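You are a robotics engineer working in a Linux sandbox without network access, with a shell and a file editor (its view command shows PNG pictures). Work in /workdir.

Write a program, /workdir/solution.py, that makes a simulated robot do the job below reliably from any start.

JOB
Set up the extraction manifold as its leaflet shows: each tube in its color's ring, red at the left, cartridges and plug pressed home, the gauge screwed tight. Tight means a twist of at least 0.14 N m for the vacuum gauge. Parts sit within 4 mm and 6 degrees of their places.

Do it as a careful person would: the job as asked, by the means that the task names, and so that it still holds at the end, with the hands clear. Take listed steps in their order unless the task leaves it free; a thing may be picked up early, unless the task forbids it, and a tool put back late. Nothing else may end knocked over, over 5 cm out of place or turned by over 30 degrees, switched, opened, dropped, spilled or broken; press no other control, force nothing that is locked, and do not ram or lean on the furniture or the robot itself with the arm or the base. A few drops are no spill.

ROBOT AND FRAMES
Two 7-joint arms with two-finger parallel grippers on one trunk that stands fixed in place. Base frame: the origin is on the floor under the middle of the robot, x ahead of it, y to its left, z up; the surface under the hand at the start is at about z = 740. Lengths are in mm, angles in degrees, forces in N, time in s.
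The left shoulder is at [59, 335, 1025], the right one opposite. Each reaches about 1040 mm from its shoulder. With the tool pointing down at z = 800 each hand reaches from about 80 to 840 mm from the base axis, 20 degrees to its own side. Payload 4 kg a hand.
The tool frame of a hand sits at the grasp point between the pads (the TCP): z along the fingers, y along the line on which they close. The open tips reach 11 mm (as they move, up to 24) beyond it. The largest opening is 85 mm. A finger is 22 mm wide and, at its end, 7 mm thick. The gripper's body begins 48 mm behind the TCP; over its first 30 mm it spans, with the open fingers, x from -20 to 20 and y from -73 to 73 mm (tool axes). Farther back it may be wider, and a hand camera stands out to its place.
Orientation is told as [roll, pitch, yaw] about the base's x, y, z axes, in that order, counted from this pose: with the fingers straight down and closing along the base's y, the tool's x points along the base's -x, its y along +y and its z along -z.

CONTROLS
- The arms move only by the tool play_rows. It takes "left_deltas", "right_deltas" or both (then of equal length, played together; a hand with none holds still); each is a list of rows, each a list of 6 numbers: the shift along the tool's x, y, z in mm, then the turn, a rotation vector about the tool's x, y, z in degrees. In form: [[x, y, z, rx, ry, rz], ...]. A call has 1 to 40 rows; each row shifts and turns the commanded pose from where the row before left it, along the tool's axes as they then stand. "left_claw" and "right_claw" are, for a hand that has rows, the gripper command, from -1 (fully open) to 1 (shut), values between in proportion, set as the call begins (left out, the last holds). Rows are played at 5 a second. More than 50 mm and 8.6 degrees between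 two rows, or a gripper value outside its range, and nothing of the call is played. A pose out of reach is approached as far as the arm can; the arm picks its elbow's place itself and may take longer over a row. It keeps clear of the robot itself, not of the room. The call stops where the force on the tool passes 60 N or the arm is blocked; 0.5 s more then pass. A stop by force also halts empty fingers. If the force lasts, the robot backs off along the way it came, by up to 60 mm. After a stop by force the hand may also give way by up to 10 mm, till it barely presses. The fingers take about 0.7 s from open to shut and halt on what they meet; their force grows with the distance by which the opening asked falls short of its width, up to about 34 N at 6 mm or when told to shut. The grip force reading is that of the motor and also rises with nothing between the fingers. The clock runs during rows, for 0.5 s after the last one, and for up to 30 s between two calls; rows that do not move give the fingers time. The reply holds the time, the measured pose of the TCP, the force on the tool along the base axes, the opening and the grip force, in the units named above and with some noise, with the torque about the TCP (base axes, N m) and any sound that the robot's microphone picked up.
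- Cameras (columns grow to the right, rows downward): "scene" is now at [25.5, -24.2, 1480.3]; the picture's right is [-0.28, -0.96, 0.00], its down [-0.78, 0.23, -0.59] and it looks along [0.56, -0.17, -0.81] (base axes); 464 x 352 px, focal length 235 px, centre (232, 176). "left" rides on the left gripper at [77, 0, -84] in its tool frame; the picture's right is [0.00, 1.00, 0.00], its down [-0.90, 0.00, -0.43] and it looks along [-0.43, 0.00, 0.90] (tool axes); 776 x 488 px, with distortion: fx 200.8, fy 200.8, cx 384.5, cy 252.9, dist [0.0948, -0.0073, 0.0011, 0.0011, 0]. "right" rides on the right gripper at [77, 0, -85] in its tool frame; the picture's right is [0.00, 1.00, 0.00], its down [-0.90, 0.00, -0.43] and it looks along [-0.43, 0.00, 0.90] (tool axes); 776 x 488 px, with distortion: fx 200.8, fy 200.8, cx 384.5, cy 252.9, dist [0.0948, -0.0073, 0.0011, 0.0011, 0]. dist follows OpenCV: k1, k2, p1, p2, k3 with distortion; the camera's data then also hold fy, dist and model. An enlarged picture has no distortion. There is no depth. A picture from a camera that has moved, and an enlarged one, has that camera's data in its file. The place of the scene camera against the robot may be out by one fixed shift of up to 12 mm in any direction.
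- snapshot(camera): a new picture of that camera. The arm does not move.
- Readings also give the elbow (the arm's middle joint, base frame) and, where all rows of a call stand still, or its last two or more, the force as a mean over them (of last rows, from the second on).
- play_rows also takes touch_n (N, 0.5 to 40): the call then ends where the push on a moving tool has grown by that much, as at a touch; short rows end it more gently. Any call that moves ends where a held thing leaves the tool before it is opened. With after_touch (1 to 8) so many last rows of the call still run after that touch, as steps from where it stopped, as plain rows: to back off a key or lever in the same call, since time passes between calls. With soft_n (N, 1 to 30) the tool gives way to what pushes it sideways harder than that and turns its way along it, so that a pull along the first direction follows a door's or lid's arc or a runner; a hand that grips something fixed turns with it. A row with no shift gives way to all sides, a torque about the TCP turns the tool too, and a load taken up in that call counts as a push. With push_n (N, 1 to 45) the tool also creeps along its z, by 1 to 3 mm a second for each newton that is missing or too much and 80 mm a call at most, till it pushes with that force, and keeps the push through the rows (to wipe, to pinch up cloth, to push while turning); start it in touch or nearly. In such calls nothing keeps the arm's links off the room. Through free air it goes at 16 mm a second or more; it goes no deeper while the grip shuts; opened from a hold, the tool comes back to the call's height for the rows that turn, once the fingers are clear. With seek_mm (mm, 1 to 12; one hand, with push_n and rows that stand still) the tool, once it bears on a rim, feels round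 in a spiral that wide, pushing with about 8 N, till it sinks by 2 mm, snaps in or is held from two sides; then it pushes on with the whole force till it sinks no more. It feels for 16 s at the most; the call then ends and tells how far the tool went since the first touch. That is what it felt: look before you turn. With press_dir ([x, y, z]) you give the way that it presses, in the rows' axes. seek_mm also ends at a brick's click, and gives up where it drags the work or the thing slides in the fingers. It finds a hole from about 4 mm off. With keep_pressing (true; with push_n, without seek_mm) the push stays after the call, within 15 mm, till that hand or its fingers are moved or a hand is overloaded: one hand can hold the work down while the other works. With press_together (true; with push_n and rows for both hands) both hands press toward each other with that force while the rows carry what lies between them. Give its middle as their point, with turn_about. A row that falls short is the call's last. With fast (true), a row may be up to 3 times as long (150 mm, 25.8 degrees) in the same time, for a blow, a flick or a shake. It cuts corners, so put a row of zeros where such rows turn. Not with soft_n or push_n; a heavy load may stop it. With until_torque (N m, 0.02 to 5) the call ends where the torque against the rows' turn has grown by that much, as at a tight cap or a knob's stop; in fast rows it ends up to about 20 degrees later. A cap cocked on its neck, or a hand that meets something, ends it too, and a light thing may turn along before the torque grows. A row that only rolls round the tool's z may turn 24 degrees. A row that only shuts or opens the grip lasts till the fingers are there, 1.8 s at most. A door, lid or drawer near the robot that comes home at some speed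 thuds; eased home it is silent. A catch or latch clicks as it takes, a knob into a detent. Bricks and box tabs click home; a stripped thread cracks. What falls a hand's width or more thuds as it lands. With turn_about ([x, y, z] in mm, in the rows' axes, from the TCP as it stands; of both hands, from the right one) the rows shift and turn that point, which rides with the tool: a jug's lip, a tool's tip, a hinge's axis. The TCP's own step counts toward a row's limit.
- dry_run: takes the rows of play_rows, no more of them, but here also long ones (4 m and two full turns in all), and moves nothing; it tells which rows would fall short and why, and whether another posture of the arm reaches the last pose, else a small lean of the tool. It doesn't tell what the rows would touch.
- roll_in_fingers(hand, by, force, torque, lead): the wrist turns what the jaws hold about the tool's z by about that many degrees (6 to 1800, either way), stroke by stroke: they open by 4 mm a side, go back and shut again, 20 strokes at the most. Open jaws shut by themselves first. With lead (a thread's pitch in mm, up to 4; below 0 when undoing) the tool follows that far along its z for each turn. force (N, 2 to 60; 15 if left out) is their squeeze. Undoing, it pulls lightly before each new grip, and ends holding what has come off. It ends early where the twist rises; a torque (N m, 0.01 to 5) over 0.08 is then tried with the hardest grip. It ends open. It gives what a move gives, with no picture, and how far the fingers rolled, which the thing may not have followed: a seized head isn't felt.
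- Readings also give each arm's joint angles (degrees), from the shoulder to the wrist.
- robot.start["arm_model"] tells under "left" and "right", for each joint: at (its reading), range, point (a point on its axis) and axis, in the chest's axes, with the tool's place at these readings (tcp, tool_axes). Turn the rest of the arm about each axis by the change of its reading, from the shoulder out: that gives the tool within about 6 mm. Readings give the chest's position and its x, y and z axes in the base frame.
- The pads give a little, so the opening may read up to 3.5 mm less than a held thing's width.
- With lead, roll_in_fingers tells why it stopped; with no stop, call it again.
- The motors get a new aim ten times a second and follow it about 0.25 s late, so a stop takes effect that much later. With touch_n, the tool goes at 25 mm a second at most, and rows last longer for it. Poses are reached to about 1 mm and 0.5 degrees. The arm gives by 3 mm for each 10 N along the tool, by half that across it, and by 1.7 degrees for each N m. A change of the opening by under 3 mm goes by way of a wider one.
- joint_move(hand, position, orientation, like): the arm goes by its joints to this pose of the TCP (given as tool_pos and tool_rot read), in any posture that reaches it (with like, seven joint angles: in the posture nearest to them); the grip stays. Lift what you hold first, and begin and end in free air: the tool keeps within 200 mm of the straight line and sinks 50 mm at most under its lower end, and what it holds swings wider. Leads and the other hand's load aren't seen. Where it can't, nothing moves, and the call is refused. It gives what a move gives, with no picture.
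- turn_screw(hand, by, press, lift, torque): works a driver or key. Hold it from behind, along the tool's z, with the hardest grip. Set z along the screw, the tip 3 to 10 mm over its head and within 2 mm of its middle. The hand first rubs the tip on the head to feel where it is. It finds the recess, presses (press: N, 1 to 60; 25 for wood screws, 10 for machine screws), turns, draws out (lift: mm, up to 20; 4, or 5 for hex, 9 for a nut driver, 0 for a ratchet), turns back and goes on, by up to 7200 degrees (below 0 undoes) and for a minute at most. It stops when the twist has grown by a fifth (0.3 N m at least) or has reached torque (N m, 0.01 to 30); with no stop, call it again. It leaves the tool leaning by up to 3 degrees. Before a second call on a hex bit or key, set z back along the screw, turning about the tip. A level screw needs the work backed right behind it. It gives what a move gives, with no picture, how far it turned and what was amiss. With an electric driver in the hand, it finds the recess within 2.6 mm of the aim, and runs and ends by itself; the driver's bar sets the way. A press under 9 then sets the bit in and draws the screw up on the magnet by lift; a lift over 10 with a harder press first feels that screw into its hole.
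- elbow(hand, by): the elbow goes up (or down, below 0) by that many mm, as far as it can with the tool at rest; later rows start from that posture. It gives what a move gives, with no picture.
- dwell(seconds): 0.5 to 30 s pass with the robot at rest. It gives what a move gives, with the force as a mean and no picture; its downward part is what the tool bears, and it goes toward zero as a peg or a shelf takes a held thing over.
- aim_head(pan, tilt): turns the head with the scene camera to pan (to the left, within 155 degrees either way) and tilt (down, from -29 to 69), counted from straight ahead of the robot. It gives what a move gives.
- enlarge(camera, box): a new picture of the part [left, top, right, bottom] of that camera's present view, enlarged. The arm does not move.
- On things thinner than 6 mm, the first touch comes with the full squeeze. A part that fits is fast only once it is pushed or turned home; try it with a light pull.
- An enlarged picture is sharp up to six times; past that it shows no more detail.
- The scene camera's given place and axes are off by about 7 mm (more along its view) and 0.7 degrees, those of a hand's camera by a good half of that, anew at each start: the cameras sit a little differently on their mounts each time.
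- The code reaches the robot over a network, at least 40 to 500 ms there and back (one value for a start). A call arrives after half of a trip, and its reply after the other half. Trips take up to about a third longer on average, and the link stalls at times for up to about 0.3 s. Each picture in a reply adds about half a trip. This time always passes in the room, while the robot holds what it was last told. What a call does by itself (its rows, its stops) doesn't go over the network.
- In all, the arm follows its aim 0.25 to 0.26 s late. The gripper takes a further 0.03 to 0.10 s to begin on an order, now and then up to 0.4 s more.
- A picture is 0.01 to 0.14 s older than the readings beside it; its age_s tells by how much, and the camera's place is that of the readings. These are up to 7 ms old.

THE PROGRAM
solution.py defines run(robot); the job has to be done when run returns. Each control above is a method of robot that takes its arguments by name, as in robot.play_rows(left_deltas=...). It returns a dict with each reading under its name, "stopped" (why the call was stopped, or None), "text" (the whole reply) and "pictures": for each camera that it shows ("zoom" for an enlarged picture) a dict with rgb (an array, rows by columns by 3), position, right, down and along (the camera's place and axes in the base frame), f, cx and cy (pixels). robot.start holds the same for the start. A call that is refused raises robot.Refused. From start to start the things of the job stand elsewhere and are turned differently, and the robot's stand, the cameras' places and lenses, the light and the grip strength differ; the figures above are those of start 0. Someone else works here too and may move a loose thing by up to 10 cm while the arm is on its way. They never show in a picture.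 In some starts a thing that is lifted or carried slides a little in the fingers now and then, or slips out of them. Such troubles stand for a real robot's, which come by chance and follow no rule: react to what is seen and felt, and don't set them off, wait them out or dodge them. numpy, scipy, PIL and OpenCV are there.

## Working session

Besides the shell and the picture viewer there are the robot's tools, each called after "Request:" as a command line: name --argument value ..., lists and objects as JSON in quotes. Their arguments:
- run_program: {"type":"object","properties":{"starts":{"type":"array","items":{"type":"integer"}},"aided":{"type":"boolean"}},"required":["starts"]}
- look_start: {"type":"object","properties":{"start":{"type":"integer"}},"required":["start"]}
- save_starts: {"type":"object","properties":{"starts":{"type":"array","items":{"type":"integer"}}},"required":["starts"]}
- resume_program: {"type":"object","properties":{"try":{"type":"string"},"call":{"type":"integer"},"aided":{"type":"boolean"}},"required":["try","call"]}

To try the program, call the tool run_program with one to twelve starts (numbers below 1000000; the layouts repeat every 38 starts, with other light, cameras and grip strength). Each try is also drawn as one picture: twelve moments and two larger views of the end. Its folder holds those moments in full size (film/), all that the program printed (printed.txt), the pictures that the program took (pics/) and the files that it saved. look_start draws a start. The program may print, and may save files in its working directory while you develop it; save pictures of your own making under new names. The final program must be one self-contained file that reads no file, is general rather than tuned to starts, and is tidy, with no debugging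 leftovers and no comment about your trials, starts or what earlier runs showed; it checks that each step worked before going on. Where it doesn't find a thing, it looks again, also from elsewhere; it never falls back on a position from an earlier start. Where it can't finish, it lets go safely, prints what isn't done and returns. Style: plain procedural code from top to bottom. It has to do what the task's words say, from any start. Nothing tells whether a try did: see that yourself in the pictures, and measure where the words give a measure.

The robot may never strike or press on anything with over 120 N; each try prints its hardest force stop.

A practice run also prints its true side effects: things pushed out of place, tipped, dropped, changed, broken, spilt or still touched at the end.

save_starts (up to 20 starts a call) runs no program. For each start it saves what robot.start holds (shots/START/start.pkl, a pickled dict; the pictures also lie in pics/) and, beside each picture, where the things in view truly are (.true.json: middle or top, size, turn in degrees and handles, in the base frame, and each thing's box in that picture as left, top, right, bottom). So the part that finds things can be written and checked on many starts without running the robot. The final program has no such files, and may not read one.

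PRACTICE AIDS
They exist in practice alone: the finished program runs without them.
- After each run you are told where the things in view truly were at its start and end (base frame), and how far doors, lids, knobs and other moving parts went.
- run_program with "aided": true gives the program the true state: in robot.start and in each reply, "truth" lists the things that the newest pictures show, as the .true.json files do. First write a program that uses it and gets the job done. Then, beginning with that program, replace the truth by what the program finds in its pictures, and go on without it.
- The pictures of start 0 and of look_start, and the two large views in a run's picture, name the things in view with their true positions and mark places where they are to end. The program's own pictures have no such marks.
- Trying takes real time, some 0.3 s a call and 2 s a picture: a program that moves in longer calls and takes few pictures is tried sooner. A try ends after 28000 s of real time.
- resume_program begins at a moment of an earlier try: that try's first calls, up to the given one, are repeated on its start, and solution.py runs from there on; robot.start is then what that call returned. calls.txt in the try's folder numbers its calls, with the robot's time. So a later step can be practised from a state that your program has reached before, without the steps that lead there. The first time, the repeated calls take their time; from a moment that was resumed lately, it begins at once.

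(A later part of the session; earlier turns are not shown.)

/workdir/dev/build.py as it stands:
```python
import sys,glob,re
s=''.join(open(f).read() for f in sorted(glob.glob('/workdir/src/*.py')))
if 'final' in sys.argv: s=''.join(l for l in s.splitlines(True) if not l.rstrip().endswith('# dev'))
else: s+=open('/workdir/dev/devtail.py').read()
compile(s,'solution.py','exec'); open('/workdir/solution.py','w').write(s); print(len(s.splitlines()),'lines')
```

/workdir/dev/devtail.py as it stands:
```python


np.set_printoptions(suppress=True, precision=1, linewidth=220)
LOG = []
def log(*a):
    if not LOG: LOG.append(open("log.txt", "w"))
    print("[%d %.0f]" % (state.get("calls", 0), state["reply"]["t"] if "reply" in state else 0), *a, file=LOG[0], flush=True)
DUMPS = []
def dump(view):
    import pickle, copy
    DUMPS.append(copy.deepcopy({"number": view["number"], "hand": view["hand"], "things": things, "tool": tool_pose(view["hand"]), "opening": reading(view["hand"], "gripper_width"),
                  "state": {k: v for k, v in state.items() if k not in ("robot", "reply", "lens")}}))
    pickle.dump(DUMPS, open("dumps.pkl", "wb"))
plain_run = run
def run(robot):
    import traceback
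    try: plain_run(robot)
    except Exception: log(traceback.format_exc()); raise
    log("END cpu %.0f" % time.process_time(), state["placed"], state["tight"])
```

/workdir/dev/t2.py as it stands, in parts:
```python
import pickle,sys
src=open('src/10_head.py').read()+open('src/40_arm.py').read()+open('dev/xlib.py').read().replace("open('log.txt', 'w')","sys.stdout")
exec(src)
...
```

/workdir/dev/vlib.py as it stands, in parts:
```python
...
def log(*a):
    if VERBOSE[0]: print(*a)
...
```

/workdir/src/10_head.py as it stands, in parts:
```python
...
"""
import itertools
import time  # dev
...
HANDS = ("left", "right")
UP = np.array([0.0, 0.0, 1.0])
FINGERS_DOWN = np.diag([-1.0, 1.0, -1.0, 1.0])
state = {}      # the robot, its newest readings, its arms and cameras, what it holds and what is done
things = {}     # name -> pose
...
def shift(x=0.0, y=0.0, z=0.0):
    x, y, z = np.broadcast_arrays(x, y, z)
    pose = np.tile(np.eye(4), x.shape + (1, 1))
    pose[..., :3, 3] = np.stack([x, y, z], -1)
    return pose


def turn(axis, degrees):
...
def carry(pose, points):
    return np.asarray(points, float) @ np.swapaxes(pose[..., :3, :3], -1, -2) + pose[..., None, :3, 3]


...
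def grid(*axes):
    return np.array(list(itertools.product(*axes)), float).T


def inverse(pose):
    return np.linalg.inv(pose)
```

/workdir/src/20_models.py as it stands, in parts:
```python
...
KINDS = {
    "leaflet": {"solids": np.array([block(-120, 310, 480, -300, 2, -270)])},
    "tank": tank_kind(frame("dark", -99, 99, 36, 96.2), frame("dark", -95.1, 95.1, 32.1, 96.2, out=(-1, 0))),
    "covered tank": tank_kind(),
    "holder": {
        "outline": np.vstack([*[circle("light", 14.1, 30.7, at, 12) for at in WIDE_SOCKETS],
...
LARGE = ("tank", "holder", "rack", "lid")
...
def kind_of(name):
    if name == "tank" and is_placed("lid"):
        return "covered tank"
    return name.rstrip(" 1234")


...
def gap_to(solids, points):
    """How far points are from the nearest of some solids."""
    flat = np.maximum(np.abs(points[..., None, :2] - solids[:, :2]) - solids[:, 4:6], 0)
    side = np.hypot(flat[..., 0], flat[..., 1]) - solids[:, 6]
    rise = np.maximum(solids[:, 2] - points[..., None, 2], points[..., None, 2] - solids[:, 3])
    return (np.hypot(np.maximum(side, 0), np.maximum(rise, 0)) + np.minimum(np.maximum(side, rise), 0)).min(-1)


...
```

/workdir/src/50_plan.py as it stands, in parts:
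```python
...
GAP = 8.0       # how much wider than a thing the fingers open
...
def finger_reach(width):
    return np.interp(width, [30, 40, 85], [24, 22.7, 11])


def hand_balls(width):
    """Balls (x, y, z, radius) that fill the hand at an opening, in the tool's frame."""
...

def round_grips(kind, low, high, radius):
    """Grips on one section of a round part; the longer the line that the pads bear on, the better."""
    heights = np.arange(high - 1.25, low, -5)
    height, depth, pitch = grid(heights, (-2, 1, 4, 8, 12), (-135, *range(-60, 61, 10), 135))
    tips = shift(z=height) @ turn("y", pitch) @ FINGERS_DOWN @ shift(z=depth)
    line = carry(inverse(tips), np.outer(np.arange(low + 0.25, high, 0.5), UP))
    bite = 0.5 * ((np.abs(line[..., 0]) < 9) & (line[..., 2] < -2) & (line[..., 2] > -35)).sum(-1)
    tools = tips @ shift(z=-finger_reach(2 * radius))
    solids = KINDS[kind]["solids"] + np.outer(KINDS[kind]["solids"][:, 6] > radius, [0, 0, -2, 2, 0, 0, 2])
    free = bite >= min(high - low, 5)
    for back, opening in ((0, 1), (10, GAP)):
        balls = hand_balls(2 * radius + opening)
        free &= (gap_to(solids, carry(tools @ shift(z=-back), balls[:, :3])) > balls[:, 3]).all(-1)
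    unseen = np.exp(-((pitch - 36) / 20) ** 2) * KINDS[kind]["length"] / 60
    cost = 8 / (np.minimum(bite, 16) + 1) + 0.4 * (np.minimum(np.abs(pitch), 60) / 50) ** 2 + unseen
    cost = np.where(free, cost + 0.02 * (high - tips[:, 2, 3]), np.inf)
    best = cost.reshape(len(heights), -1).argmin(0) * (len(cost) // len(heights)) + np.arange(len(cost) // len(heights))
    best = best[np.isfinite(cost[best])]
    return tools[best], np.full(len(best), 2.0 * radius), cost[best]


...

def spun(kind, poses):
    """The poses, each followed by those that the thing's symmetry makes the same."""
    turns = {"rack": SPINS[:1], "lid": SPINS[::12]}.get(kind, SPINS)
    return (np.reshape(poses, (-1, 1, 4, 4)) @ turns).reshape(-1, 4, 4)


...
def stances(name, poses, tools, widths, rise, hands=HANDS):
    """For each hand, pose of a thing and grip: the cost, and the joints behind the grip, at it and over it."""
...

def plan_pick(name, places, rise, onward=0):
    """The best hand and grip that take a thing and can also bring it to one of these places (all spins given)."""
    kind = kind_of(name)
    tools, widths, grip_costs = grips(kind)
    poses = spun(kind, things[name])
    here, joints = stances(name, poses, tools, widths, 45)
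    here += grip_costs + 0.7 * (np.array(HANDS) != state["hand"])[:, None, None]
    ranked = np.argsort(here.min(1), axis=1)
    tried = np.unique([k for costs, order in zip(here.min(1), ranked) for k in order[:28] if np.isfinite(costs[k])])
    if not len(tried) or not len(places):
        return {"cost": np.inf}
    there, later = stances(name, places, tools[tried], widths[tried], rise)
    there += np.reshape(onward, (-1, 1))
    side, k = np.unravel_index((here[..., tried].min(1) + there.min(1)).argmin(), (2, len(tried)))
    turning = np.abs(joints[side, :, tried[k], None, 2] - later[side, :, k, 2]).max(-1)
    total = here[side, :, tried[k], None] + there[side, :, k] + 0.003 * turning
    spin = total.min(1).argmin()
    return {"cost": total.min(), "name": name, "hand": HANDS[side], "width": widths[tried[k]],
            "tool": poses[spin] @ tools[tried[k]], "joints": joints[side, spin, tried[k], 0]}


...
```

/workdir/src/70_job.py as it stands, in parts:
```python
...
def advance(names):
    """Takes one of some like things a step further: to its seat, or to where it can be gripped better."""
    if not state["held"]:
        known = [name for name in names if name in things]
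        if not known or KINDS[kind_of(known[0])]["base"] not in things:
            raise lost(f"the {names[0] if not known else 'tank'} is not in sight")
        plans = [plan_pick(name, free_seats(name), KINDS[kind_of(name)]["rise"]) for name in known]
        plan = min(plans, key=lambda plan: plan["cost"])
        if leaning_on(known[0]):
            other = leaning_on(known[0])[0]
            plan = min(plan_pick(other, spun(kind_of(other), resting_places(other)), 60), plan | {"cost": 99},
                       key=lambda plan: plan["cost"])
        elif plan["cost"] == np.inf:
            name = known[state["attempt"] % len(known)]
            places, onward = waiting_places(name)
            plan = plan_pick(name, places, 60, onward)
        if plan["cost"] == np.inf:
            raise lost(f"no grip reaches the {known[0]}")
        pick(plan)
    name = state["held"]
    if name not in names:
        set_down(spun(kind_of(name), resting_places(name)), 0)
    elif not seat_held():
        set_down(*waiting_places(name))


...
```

```bash
cd /workdir; python - <<'E'
s=open('src/50_plan.py').read()
i=s.index('def round_grips'); j=s.index('def spun')
s=s[:i]+'''def round_grips(kind, low, high, radius, thorough):
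    """Grips on one section of a round part; the longer the line that the pads bear on, the better."""
    heights = np.arange(high - 1.25, low, -4)
    height, depth, pitch = grid(heights, (-2, 0.5, 3, 5.5, 8, 12), np.arange(-140, 141, 10))
    tips = shift(z=height) @ turn("y", pitch) @ FINGERS_DOWN @ shift(z=depth)
    line = carry(inverse(tips), np.outer(np.arange(low + 0.25, high, 0.5), UP))
    bite = 0.5 * ((np.abs(line[..., 0]) < 9) & (line[..., 2] < -2) & (line[..., 2] > -35)).sum(-1)
    tools = tips @ shift(z=-finger_reach(2 * radius))
    solids = KINDS[kind]["solids"] + np.outer(KINDS[kind]["solids"][:, 6] > radius, [0, 0, -2, 2, 0, 0, 2])
    free = bite >= min(high - low, 5)
    for back, opening in ((0, 1), (10, GAP)):
        balls = hand_balls(2 * radius + opening)
        free &= (gap_to(solids, carry(tools @ shift(z=-back), balls[:, :3])) > balls[:, 3]).all(-1)
    unseen = np.exp(-((pitch - 36) / 20) ** 2) * KINDS[kind]["length"] / 60
    cost = 8 / (np.minimum(bite, 16) + 1) + 0.7 * (np.minimum(np.abs(pitch), 90) / 50) ** 2 + unseen
    cost = np.where(free, cost + 0.02 * (high - tips[:, 2, 3]), np.inf)
    if not thorough:
        least = np.tile(cost.reshape(len(heights), -1).min(0), len(heights))
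        free &= (cost == least) & (np.abs(pitch) <= 60)
    return tools[free], np.full(free.sum(), 2.0 * radius), pitch[free], cost[free]


@functools.cache
def grips(kind, thorough):
    """Ways to hold a thing: the tool's poses in its frame, the widths between the pads, the pitches and the costs."""
    if kind == "rack":      # by one post, with the camera over the rings
        end, x, pitch = grid((0, 180), (77, 80, 83), np.arange(-24, 25, 8))
        tools = turn("z", end) @ shift(x, 0, 70) @ turn("y", pitch) @ FINGERS_DOWN @ shift(z=-12)
        return tools, np.full(len(x), 24.0), pitch, (pitch / 16) ** 2 + np.abs(x - 81) / 6
    if kind == "lid":       # by the middle of the port bar
        pitch = np.arange(-32, 33, 8)
        tools = shift(z=29.5 + 11 * np.abs(np.sin(np.radians(pitch)))) @ turn("y", pitch) @ FINGERS_DOWN @ shift(z=-24)
        return tools, np.full(len(pitch), 26.0), pitch, (pitch / 16) ** 2
    sections = [round_grips(kind, *hold, thorough) for hold in KINDS[kind]["holds"]]
    return [np.concatenate(column) for column in zip(*sections)]


'''+s[j:]
i=s.index('def plan_pick'); j=s.index('    if not len(tried)')
s=s[:i]+'''def plan_pick(name, places, rise, onward=0):
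    """The best hand and grip that take a thing and can also bring it to one of these places (all spins given)."""
    plan = best_grip(name, places, rise, onward, False)
    return plan if plan["cost"] < 4 else min(plan, best_grip(name, places, rise, onward, True), key=cost_of)


def cost_of(plan):
    return plan["cost"]


def best_grip(name, places, rise, onward, thorough):
    tools, widths, pitches, grip_costs = grips(kind_of(name), thorough)
    poses = spun(kind_of(name), things[name])
    here, joints = stances(name, poses, tools, widths, 45)
    here += grip_costs + 0.7 * (np.array(HANDS) != state["hand"])[:, None, None]
    families = np.arange(len(tools)) if name in LARGE else 100 * pitches + widths
    tried = [np.where(families == family, costs, np.inf) for costs in here.min(1) for family in np.unique(families)]
    tried = np.unique([costs.argmin() for costs in tried if np.isfinite(costs.min())])
'''+s[j:]
open('src/50_plan.py','w').write(s)
s=open('src/70_job.py').read()
s=s.replace('plan = min(plans, key=lambda plan: plan["cost"])','plan = min(plans, key=cost_of)').replace('''plan | {"cost": 99},
                       key=lambda plan: plan["cost"])''','''plan | {"cost": 99}, key=cost_of)''')
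open('src/70_job.py','w').write(s)
s=open('src/10_head.py').read().replace('import itertools','import functools\nimport itertools'); open('src/10_head.py','w').write(s)
E
export OMP_NUM_THREADS=1 OPENBLAS_NUM_THREADS=1; python dev/p1.py 3 6 8 12 15 > /tmp/o1 2>&1 & python dev/p1.py 17 22 26 27 30; wait; cat /tmp/o1
```

```text
17 miss [] 0s: rac:r2.8/-8 red:r2.3/-10 yel:r1.7/0 gre:r1.9/-10 blu:r2.2/-10 lid:r0.7/0 car:r2.3/-40 car:r3.5/-60 car:r4.0/-90 car:r6.3/-90 plu:r2.9/10 gau:INF(6.7) screw:r60/8 17s
22 miss [] 0s: rac:r2.8/-8 red:r2.4/-10 yel:r1.7/0 gre:r1.9/-10 blu:r2.2/-10 lid:r0.7/0 car:r2.2/-40 car:r3.0/-60 car:r4.5/-60 car:r8.5/-50F plu:r3.1/-10 gau:r2.2/-20 screw:r60/8 14s
26 miss [] 0s: rac:r3.0/-8 red:r2.5/-10 yel:r2.0/-10 gre:r2.3/-20 blu:r2.3/-10 lid:r0.8/0 car:r2.3/-40 car:r2.3/-40 car:r3.5/-60 car:r4.2/-70 plu:r2.5/-10 gau:INF(8.6) screw:r60/8 19s
27 miss [] 0s: rac:r2.9/0 red:r2.3/-10 yel:r1.8/0 gre:r2.2/-20 blu:r2.3/-10 lid:r0.8/0 car:r2.3/-40 car:r2.3/-40 car:r3.4/-50 car:r4.0/-50 plu:l3.2/-10 gau:l1.9/-10 screw:l60/8 14s
30 miss [] 0s: rac:r2.9/0 red:r2.8/-20 yel:r1.9/-10 gre:l2.4/-10 blu:l2.1/-10 lid:l1.0/-8 car:l2.2/-40 car:l2.3/-40 car:r4.3/-60 car:r4.8/-100 plu:INF(inf) gau:l2.4/-10 screw:l60/8 15s
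3 miss [] 0s: rac:r2.9/0 red:r2.3/-20 yel:r1.9/-10 gre:r2.6/-30 blu:r2.2/-20 lid:r0.6/0 car:r2.3/-40 car:r2.3/-40 car:r3.1/-50 car:l5.2/-50 plu:l3.0/-10 gau:l1.9/-30 screw:l60/8 15s
6 miss [] 0s: rac:r3.1/0 red:r2.3/-20 yel:r1.7/-10 gre:r2.5/-30 blu:r2.2/-10 lid:r1.3/-8 car:r2.3/-40 car:r3.4/-60 car:r4.0/-70 car:INF(inf) plu:r3.7/-40 gau:r3.0/40 screw:r60/8 16s
8 miss [] 0s: rac:r2.6/0 red:r2.9/-20 yel:r1.9/-10 gre:r2.5/-30 blu:r2.4/-10 lid:r1.9/-16 car:r2.2/-40 car:r3.4/-70 car:r5.1/-70 car:r5.1/80 plu:INF(inf) gau:l2.5/-10 screw:l60/8 16s
12 miss [] 0s: rac:r3.1/0 red:r2.3/-20 yel:r2.0/-10 gre:r2.6/-30 blu:r2.2/-20 lid:l1.7/8 car:l2.3/-40 car:l2.7/-40 car:l4.1/-90 car:l7.9/-60 plu:l3.6/10 gau:l2.1/-20 screw:r60/8 15s
15 miss [] 0s: rac:r2.8/0 red:r2.9/-30 yel:r1.9/-10 gre:r2.6/-30 blu:r2.3/-20 lid:r1.7/-16 car:r2.0/-40 car:r2.2/-40 car:r2.7/-40 car:l5.2/-50 plu:r4.1/-30 gau:r3.1/40 screw:r60/8 19s
```

```bash
cd /workdir; python dev/build.py
```

```text
1510 lines
```

Request:
run_program --starts '[3,27,22]'

```text
start 3: the program ran to its end; ended at 744 s after 374 calls; force stops 0; side effects: none; picture: runs/018_start3/film.png
truly, at the start (base frame, mm): glass manifold tank middle [558.0, -125.0, 788.0], turned 78.0 degrees; tube rack middle [624.0, -392.0, 780.0], turned -168.0 degrees; manifold lid middle [694.0, -159.0, 767.0], turned 87.0 degrees; red collection tube middle [655.0, 148.0, 782.0], turned -90.0 degrees; yellow collection tube middle [567.0, 148.0, 782.0], turned -90.0 degrees; green collection tube middle [699.0, 148.0, 782.0], turned -90.0 degrees; blue collection tube middle [611.0, 148.0, 782.0], turned -90.0 degrees; extraction cartridge middle [424.0, 30.0, 749.0], turned -134.0 degrees; extraction cartridge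 middle [613.0, 102.0, 782.0], turned -90.0 degrees; extraction cartridge middle [679.0, 45.0, 751.0], turned -171.0 degrees; extraction cartridge middle [701.0, 102.0, 782.0], turned -90.0 degrees; vacuum gauge middle [817.0, 163.0, 758.0], turned -164.0 degrees; vent plug middle [720.0, 65.0, 754.0], turned 38.0 degrees; parts holder middle [659.0, 124.0, 756.0], turned -90.0 degrees
truly, at the end (base frame, mm): glass manifold tank middle [560.0, -125.0, 788.0], turned 77.0 degrees; tube rack middle [556.0, -150.0, 794.0], turned 77.0 degrees; manifold lid middle [553.0, -152.0, 844.0], turned 77.0 degrees; red collection tube middle [543.0, -206.0, 795.0], turned 167.0 degrees; yellow collection tube middle [553.0, -169.0, 795.0], turned -147.0 degrees; green collection tube middle [560.0, -131.0, 795.0], turned -132.0 degrees; blue collection tube middle [569.0, -94.0, 795.0], turned -103.0 degrees; extraction cartridge middle [557.0, -133.0, 899.0], turned 168.0 degrees; extraction cartridge middle [566.0, -96.0, 899.0], turned -89.0 degrees; extraction cartridge middle [549.0, -170.0, 899.0], turned 93.0 degrees; extraction cartridge middle [541.0, -207.0, 899.0], turned -142.0 degrees; vacuum gauge middle [609.0, -26.0, 800.0], turned 124.0 degrees; vent plug middle [558.0, -15.0, 796.0], turned -4.0 degrees; cover nut middle [625.0, -622.0, 847.0], turned -90.0 degrees; pump head cover middle [625.0, -680.0, 838.0], turned -90.0 degrees; blue t-shirt middle [518.0, 658.0, 784.0], its own corners (two of the hem, then the upper outer ends) [[612.0, 666.0, 744.0], [507.0, 638.0, 742.0], [598.0, 786.0, 752.0], [587.0, 598.0, 741.0]], the middle of its top edge [407.0, 690.0, 744.0], 12% lying open
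The manifold is set up; the gauge is tight at 0.35 N m.

start 27: the program ran to its end; ended at 1086 s after 609 calls; force stops 0; side effects: none; picture: runs/018_start27/film.png
truly, at the start (base frame, mm): glass manifold tank middle [444.0, -112.0, 788.0], turned -162.0 degrees; tube rack middle [514.0, -374.0, 780.0], turned -70.0 degrees; manifold lid middle [665.0, -90.0, 767.0], turned -90.0 degrees; red collection tube middle [605.0, 148.0, 782.0], turned -90.0 degrees; yellow collection tube middle [517.0, 148.0, 782.0], turned -90.0 degrees; green collection tube middle [649.0, 148.0, 782.0], turned -90.0 degrees; blue collection tube middle [561.0, 148.0, 782.0], turned -90.0 degrees; extraction cartridge middle [414.0, 28.0, 749.0], turned -149.0 degrees; extraction cartridge middle [586.0, 97.0, 782.0], turned -122.0 degrees; extraction cartridge middle [619.0, 44.0, 749.0], turned -100.0 degrees; extraction cartridge middle [651.0, 102.0, 782.0], turned -90.0 degrees; vacuum gauge middle [705.0, 167.0, 763.0], turned -139.0 degrees; vent plug middle [735.0, 15.0, 754.0], turned 141.0 degrees; parts holder middle [609.0, 124.0, 756.0], turned -90.0 degrees; manifold leaflet middle [867.0, -187.0, 873.0], turned -88.0 degrees
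truly, at the end (base frame, mm): glass manifold tank middle [443.0, -103.0, 788.0], turned -166.0 degrees; tube rack middle [470.0, -94.0, 794.0], turned -166.0 degrees; manifold lid middle [470.0, -97.0, 844.0], turned -166.0 degrees; red collection tube middle [526.0, -80.0, 795.0], turned -106.0 degrees; yellow collection tube middle [489.0, -90.0, 795.0], turned -121.0 degrees; green collection tube middle [451.0, -98.0, 800.0], turned 119.0 degrees; blue collection tube middle [415.0, -108.0, 795.0], turned -1.0 degrees; extraction cartridge middle [525.0, -84.0, 899.0], turned -152.0 degrees; extraction cartridge middle [415.0, -112.0, 899.0], turned -165.0 degrees; extraction cartridge middle [452.0, -102.0, 899.0], turned -165.0 degrees; extraction cartridge middle [488.0, -93.0, 899.0], turned -65.0 degrees; vacuum gauge middle [333.0, -105.0, 800.0], turned 167.0 degrees; vent plug middle [345.0, -155.0, 796.0], turned 110.0 degrees; cover nut middle [575.0, -622.0, 847.0], turned -90.0 degrees; pump head cover middle [575.0, -680.0, 838.0], turned -90.0 degrees; rotor spider middle [569.0, -680.0, 833.0], turned -90.0 degrees
Trying again: the green tube has slid in the fingers.
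Trying again: the lid is not where it was.
Trying again: the tank is not where it was.
Trying again: the gauge does not go in.
Trying again: the gauge does not go in.
Trying again: the gauge does not go in.
Trying again: the gauge does not go in.
Trying again: the gauge does not go in.
Trying again: the gauge does not go in.
Trying again: the gauge does not go in.
Trying again: the gauge does not go in.
Not done: screwing the gauge tight.

start 22: the program ran to its end; ended at 1029 s after 499 calls; force stops 0; side effects: none; picture: runs/018_start22/film.png
truly, at the start (base frame, mm): glass manifold tank middle [471.0, -206.0, 788.0], turned 10.0 degrees; tube rack middle [614.0, -528.0, 780.0], turned -43.0 degrees; manifold lid middle [712.0, -293.0, 767.0], turned 107.0 degrees; red collection tube middle [625.0, 23.0, 782.0], turned -84.0 degrees; yellow collection tube middle [538.0, 14.0, 782.0], turned -84.0 degrees; green collection tube middle [669.0, 27.0, 782.0], turned -84.0 degrees; blue collection tube middle [582.0, 18.0, 782.0], turned -84.0 degrees; extraction cartridge middle [488.0, -103.0, 749.0], turned -95.0 degrees; extraction cartridge middle [588.0, -28.0, 782.0], turned -84.0 degrees; extraction cartridge middle [678.0, -124.0, 749.0], turned 21.0 degrees; extraction cartridge middle [691.0, -32.0, 753.0], turned -35.0 degrees; vacuum gauge middle [719.0, 33.0, 770.0], turned -84.0 degrees; vent plug middle [741.0, -164.0, 754.0], turned 174.0 degrees; parts holder middle [632.0, -1.0, 756.0], turned -84.0 degrees
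truly, at the end (base frame, mm): glass manifold tank middle [473.0, -209.0, 788.0], turned 8.0 degrees; tube rack middle [443.0, -210.0, 794.0], turned 8.0 degrees; manifold lid middle [416.0, -360.0, 776.0], turned -174.0 degrees; red collection tube middle [386.0, -218.0, 795.0], turned 135.0 degrees; yellow collection tube middle [425.0, -214.0, 795.0], turned -120.0 degrees; green collection tube middle [463.0, -208.0, 795.0], turned -20.0 degrees; blue collection tube middle [500.0, -201.0, 795.0], turned -166.0 degrees; extraction cartridge middle [364.0, -418.0, 761.0], turned -165.0 degrees; extraction cartridge middle [478.0, -410.0, 760.0], turned 69.0 degrees; extraction cartridge middle [402.0, -414.0, 761.0], turned 6.0 degrees; extraction cartridge middle [510.0, -219.0, 823.0], turned -126.0 degrees; vacuum gauge middle [583.0, -219.0, 800.0], turned 77.0 degrees; vent plug middle [575.0, -168.0, 796.0], turned -119.0 degrees; blue t-shirt middle [518.0, 508.0, 784.0], its own corners (two of the hem, then the upper outer ends) [[612.0, 516.0, 744.0], [507.0, 488.0, 742.0], [598.0, 636.0, 752.0], [587.0, 448.0, 741.0]], the middle of its top edge [407.0, 540.0, 744.0], 12% lying open; cover nut middle [625.0, -772.0, 847.0], turned -90.0 degrees; pump head cover middle [625.0, -830.0, 838.0], turned -90.0 degrees
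Trying again: the rack has slid in the fingers.
Trying again: the way to the green tube is blocked.
Trying again: the green tube does not go in.
Trying again: the lid does not go in.
Trying again: the lid is not where it was.
Trying again: the cartridge 4 has slid in the fingers.
Trying again: the cartridge 4 has slid in the fingers.
Trying again: the way to the plug is blocked.
The manifold is set up; the gauge is tight at 0.21 N m.
```

```bash
cd /workdir
grep -v "^  \|refresh\|route 0\|put cost" runs/018_start3/log.txt | cut -c1-190 | sed 's/stopped in row/row/; s/the force on the tool changed.*/touch/' | tail -n +9
```

```text
[18 48] PICK rack right cost 2.9 w 24.0 tilt 0 part [ 623.7 -392.3  740. ] grip [-80.   0. -82.   0.   0.   0.]
[22 68] track rack 0.99 1.00 [ 0.5 -0.1  0. ] 22
[24 73] at rack [ 1.2 -1.7  0.4  0.1 -0.1  0.3] [-0.7  0.3  0.1]
[25 74] grip 24.1 40.1 [ 0.2 -0.5  0.4]
[30 88] held rack [1.  0.9 0.9 1. ] [-0.2 -0.1  0.7  0.1  0.4 -0. ] 30
[30 88] track tank 1.05 0.89 [ 0.1  0.1 -0. ] 30
[33 98]   ! [] row 20 (right hand): touch
[33 98] lowered -0.4 off [ 1.1 -0. ] [ 0.7  0.2 -0.5]
[37 102] confirm rack 0.99 1.00 [-0.1 -0.9  0.3  0.  -0.2 -0.1] 37
[37 102] PICK red tube right cost 2.5 w 16.0 tilt 20 part [655.6 148.1 745.1] grip [  4.1   0.  -81.    0.  -20.    0. ]
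[41 119] track red tube 1.31 1.00 [-1.5 -0.   0. ] 41
[43 123] at red tube [-1.5  0.2  0.3  0.2  0.2 -0.3] [-0.6  0.7  0.1]
[44 124] grip 16.1 39.7 [0.7 0.2 0.9]
[49 134] held red tube [1.4 1.3 0.9 1.4] [-0.3  0.7  0.7 -0.1  0.4  0.1] 49
[49 134] track rack 1.02 0.75 [0.8 0.4 0. ] 49
[52 144]   ! [] row 18 (right hand): touch
[52 144] lowered -0.4 off [-0.2 -1.1] [ 1.  -0.1  1.2]
[56 147] confirm red tube 1.30 1.00 [-0.8  0.4  1.   0.2  0.7  0. ] 56
[56 147] PICK yellow tube right cost 1.8 w 16.0 tilt 10 part [567.3 148.1 744.9] grip [  2.8   0.  -81.5   0.  -10.    0. ]
[60 156] track yellow tube 1.32 1.00 [-0.9  0.1  0. ] 60
[62 160] at yellow tube [-0.6 -1.  -0.4  0.  -0.   0.2] [-0.3  0.6  0.8]
[63 161] grip 15.8 39.6 [ 0.  -0.8 -0.1]
[68 169] held yellow tube [1.2 1.1 1.  0.8] [-0.   0.2  0.3 -0.1  0.4  0. ] 68
[68 169] track rack 1.03 0.94 [-0.9 -0.4  0. ] 68
[71 178]   ! [] row 17 (right hand): touch
[71 178] lowered -0.6 off [ 0.4 -0.2] [-0.2 -0.4  1. ]
[75 182] confirm yellow tube 1.21 1.00 [-1.   1.3  1.2  0.2  0.9  0. ] 75
[75 182] PICK green tube right cost 2.7 w 16.0 tilt 30 part [699.  148.2 744.4] grip [  6.    0.  -80.1   0.  -30.    0. ]
[79 188] track green tube 1.27 1.00 [-0.7  0.2  0. ] 79
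[81 192] at green tube [ 0.2 -0.3 -0.5  0.2 -0.1 -0.1] [-0.2 -0.3  0. ]
[82 194] grip 16.0 39.5 [ 0.  -0.6  0.1]
[87 202] held green tube [1.2 1.1 1.1 1.2] [ 0.3  0.1  0.1  0.1  0.5 -0.1] 87
[87 202] track rack 0.73 0.99 [ 0.   0.1 -0. ] 87
[90 211]   ! [] row 18 (right hand): touch
[90 211] lowered -0.7 off [-0.3  1.3] [ 0.7 -0.5  0.4]
[94 215] confirm green tube 1.14 1.00 [-0.3  1.  -0.7  0.2  0.4  0. ] 94
[94 215] PICK blue tube right cost 2.4 w 16.0 tilt 20 part [611.  148.3 744.9] grip [  0.   -4.1 -81.  -15.7 -15.7 -89. ]
[94 215] route 1 [-5.  0.  0.  0.  0.]
[99 230] track blue tube 1.34 1.00 [-0.1 -1.   0. ] 99
[101 235] at blue tube [ 0.7 -0.4  0.8  0.1  0.2  0.2] [ 0.8 -0.8 -0.1]
[102 236] grip 15.8 39.3 [ 0.9 -0.6  0.2]
[107 244] held blue tube [1.2 1.1 1.  1.1] [ 0.5 -0.1 -0.6 -0.1  0.3  0. ] 107
[107 244] track rack 0.92 0.75 [ 0.5 -0.6  0. ] 107
[110 253]   ! [] row 17 (right hand): touch
[110 253] lowered 0.2 off [0.  0.3] [1.  1.3 0. ]
[114 258] confirm blue tube 1.36 1.00 [-0.6 -0.7  1.5 -0.6  0.4  0. ] 114
[114 258] PICK lid right cost 0.6 w 26.0 tilt 0 part [ 694.3 -159.7  739.9] grip [  0.    0.  -53.5   0.   -0.   -0. ]
[118 263] track lid 1.07 0.90 [-0.1  0.2  0. ] 118
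[120 268] at lid [ 0.1  0.3 -0.  -0.1  0.1  0.1] [ 0.4 -0.7  0.1]
[121 269] grip 25.9 39.7 [0.2 0.1 1.4]
[126 277] held lid [0.8 0.8 0.7 0.7] [-0.8 -0.1 -0.  -0.1  0.   0.1] 126
[126 277] track tank 0.88 0.63 [ 0.1 -0.2  0. ] 126
[129 285]   ! [] row 17 (right hand): touch
[129 285] lowered -0.3 off [-0.8  0.9] [-0.6 -0.1  0.3]
[133 289] confirm lid 1.06 0.90 [-0.1  1.   0.2 -0.   0.4 -0.1] 133
[133 289] PICK cartridge 3 right cost 2.3 w 15.6 tilt 42 part [610.9 102.  744.1] grip [  -6.7  -11.7  -63.3  -41.6  -24.  -114.3]
[137 299] track cartridge 3 1.12 1.00 [-0.1  0.1  0. ] 137
[139 304] at cartridge 3 [-0.  -0.4  0.2  0.2  0.1  0.3] [-0.1 -1.3 -0.4]
[140 305] grip 14.9 39.6 [-0.3  0.1  0.9]
[144 311] held cartridge [1.1 0.9 1.  0.9] [ 0.8  0.4 -0.4 -0.1 -0.7  0. ] 144
[144 311] track lid 0.96 0.54 [-0.1 -0.1 -0. ] 144
[147 319]   ! [] row 11 (right hand): touch
[147 319] lowered 7.0 off [-0.2  1.2] [-0.5 -1.2  0.4]
[148 321]   ! ['heard: snap'] 
[148 321] pressed 13 {} [ 567.6 -107.1  924. ] [-0.3 -1.4 11.3] 
[149 322] eased 0.0 [-0.6 -0.4  9.6]
[153 326] confirm cartridge 3 1.06 1.00 [ 0.2 -0.1 -0.2 -0.4 -0.2 -0. ] 153
[153 326] PICK cartridge 1 right cost 2.3 w 15.6 tilt 36 part [698.6 101.8 744.1] grip [ 13.5   0.  -63.3  -0.  -40.    0. ]
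[153 326] route 3 [-27. -10. -13.   0.   0.]
[159 344] track cartridge 1 0.99 1.00 [-0.4  0.4  0. ] 159
[161 349] at cartridge 1 [-1.  -1.  -0.2 -0.2  0.1 -0.3] [0.6 0.9 0.2]
[162 350] grip 15.7 39.8 [0.2 0.3 0.9]
[163 353] route 3 [-14.  -9.  -8.   0.   0.]
[167 359] held cartridge [1.1 1.1 1.  1.1] [-0.5  0.2 -0.6 -0.1  2.6  0. ] 167
[167 359] track lid 1.00 0.60 [ 0.7  0.8 -0. ] 167
[170 367]   ! [] row 9 (right hand): touch
[170 367] lowered 7.7 off [-0.5  0.8] [-0.1 -0.8  0.5]
[171 369]   ! ['heard: snap'] 
[171 369] pressed 13 {} [ 532.1 -194.8  923.9] [-0.7  1.2 13. ] 
[172 370] eased 0.1 [-1.7  0.5  8.6]
[176 374] confirm cartridge 1 1.15 1.00 [ 0.2 -1.3  0.2 -0.9 -0.5  0. ] 176
[176 374] PICK cartridge 4 right cost 3.3 w 15.6 tilt 47 part [451.    4.2 747.1] grip [ 16.7   0.  -63.2   0.  -40.    0. ]
[180 387] track cartridge 4 1.34 1.00 [-0.5 -0.3 -0. ] 180
[182 392] at cartridge 4 [-0.4 -1.5 -0.4  0.   0.1 -0. ] [-0.1 -0.9 -1.1]
[183 393] grip 15.7 39.4 [-0.5 -0.5 -0.1]
[187 403] held cartridge [1.  1.1 1.  1.1] [ 2.   0.2 -0.8 -0.  -1.  -0. ] 187
[187 403] track lid 0.92 0.68 [-1.6 -2.2  0. ] 187
[190 410]   ! [] row 10 (right hand): touch
[190 410] lowered 7.3 off [0.6 0.4] [-0.7  0.4 -0.8]
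[191 412]   ! ['heard: snap'] 
[191 412] pressed 13 {} [ 552.8 -148.9  924.8] [-3.8 -1.1 12.3] 
[192 413] eased 0.1 [-2.1 -1.9  7.7]
[196 417] confirm cartridge 4 1.08 1.00 [-0.2 -1.   0.1 -0.1  0.5 -0. ] 196
[196 417] PICK cartridge 2 left cost 5.1 w 15.6 tilt 32 part [683.7   8.  745.8] grip [ 18.    0.  -42.4  -0.  -50.    0. ]
[196 417] route 1 [-1.  0.  0.  0.  0.]
[202 436] track cartridge 2 1.61 1.00 [0.2 0.1 0. ] 202
[204 441] at cartridge 2 [ 1.5 -0.6 -1.1 -0.2 -0.1  0.2] [-0.4 -0.2  0.1]
[205 442] grip 15.3 39.7 [ 0.2  0.4 -0.7]
[206 444] route 2 [-12.  -7.   0.   0.  -2.]
[211 454] held cartridge [1.2 1.2 1.1 1. ] [ 0.5  0.5 -0.9 -0.  -1.2 -0.1] 211
[211 454] track lid 0.74 0.84 [1.5 1.9 0.1] 211
[214 461]   ! [] row 8 (left hand): touch
[214 461] lowered 9.6 off [-0.5 -0.1] [ 0.2 -1.3 -1.1]
[215 463]   ! ['heard: snap'] 
[215 463] pressed 13 {} [ 529.7 -167.2  902.9] [-2.9  3.5 11.8] 
[216 464] eased 0.0 [-2.3  2.5  9.1]
[220 468] confirm cartridge 2 0.99 1.00 [-0.3  0.9  0.7  1.4  0.2 -0. ] 220
[220 468] PICK plug left cost 3.0 w 16.0 tilt 10 part [720.3  65.2 739.9] grip [  0.    4.5 -36.4   7.9  -7.9  89.8]
[220 468] route 3 [-23.  -4. -21.   0. -14.]
[225 485] track plug 1.18 1.00 [0.  0.5 0. ] 225
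[227 489] at plug [ 1.4  0.3  0.3  0.2 -0.   0.1] [-0.6  0.7 -0.2]
[228 491] grip 15.7 40.4 [ 0.1 -0.9  0. ]
[233 498] held plug [1.2 1.2 1.1 1.2] [-0.1  0.2 -1.2 -0.   0.3 -0. ] 233
[233 498] track tank 1.09 1.00 [-0.1  0.1 -0. ] 233
[236 504]   ! [] row 13 (left hand): touch
[236 504] lowered 1.5 off [0.7 0.4] [0.5 0.3 2.2]
[237 507]   ! ['heard: snap'] 
[237 507] pressed 13 {} [558.7 -10.  817.6] [-4.6  4.  12.6] 
[238 508] eased 0.0 [-2.1  1.7  9.9]
[242 512] confirm plug 1.11 1.00 [ 0.3  0.3  1.   0.2 -0.3  0. ] 242
[242 512] PICK gauge left cost 1.9 w 40.0 tilt 20 part [817.6 162.7 739.5] grip [  6.    6.  -42.    7.9 -19.   44.5]
[247 520] track gauge 1.26 1.00 [ 0.6 -0.2 -0. ] 247
[249 525] at gauge [-0.3  0.8 -0.4 -0.  -0.1 -0.1] [-0.6  0.3  0.4]
[250 526] grip 39.1 39.6 [-0.3 -0.3  0.5]
[255 535] held gauge [1.2 1.2 0.7 1.1] [ 0.7 -0.1 -0.8  0.2  1.2 -0.1] 255
[255 535] track tank 0.73 1.00 [-0.3  0.  -0. ] 255
[258 541]   ! [] row 10 (left hand): touch
[258 541] lowered -0.3 off [ 0.1 -0. ] [-0.9  0.1 -0.3]
[262 545] confirm gauge 1.13 1.00 [ 0.4 -0.3 -0.1  0.2  0.4 -0. ] 262
[262 545] STROKES cost 3.1 left 60 tilt 8
[266 551] track gauge 1.12 1.00 [ 0.8  0.  -0. ] 266
[268 556] at gauge [ 0.3  0.5  0.9 -0.  -0.  -0.3] [ 0.7 -0.8  0.1]
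[269 557] grip 39.5 40.1 [-3.1  0.2  0.8]
[273 565] grip 38.8 40.1 [-3.2  1.   0.5]
[277 574] grip 39.6 39.4 [-2.9 -1.3 -0.1]
[281 581] grip 39.4 39.5 [-2.2 -0.2  0.8]
[285 589] grip 39.1 39.3 [-4.7 -0.6  2.3]
[289 597] grip 39.1 39.9 [-3.6 -0.4  1.3]
[293 605] grip 39.4 39.6 [-3.7 -0.4  0.9]
[297 613] grip 39.2 39.8 [-2.3 -0.7  1.1]
[301 621] grip 39.4 39.6 [-3.8  0.9  1.4]
[305 629] grip 39.8 39.5 [-4.  -0.8  1.2]
[309 637] grip 39.3 39.4 [-6.7  1.   2.8]
[313 645] grip 39.0 39.5 [-4.5  0.3  2.7]
[317 653] grip 38.6 39.4 [-5.7 -0.5  2.1]
[321 661] grip 39.2 40.1 [-6.3 -0.2  1.9]
[325 669] grip 39.0 39.5 [-3.4  0.5  1.5]
[329 677] grip 39.4 39.7 [-4.6  0.5  1.7]
[333 685] grip 39.0 39.8 [-5.  -0.2  1.6]
[337 693] grip 38.6 38.7 [-4.4 -0.1  1.5]
[341 701] grip 39.2 39.7 [-5.2 -0.4  2.1]
[342 703]   ! [] row 3 (left hand): the torque grew by the amount asked; the commanded pose is now the measured one
[349 710] twist 1096 0.149 [ 3.1 -1.8  4.4]
[356 718] twist 1100 0.180 [ 1.1 -1.1  4.7]
[363 725] twist 1104 0.203 [ 2.1 -1.9  4.2]
[370 733] twist 1108 0.349 [ 2.9 -0.5  4.3]
[374 744] END cpu 30 ['rack', 'red tube', 'yellow tube', 'green tube', 'blue tube', 'lid', 'cartridge 3', 'cartridge 1', 'cartridge 4', 'cartridge 2', 'plug', 'gauge'] 0.3493605420928912
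```

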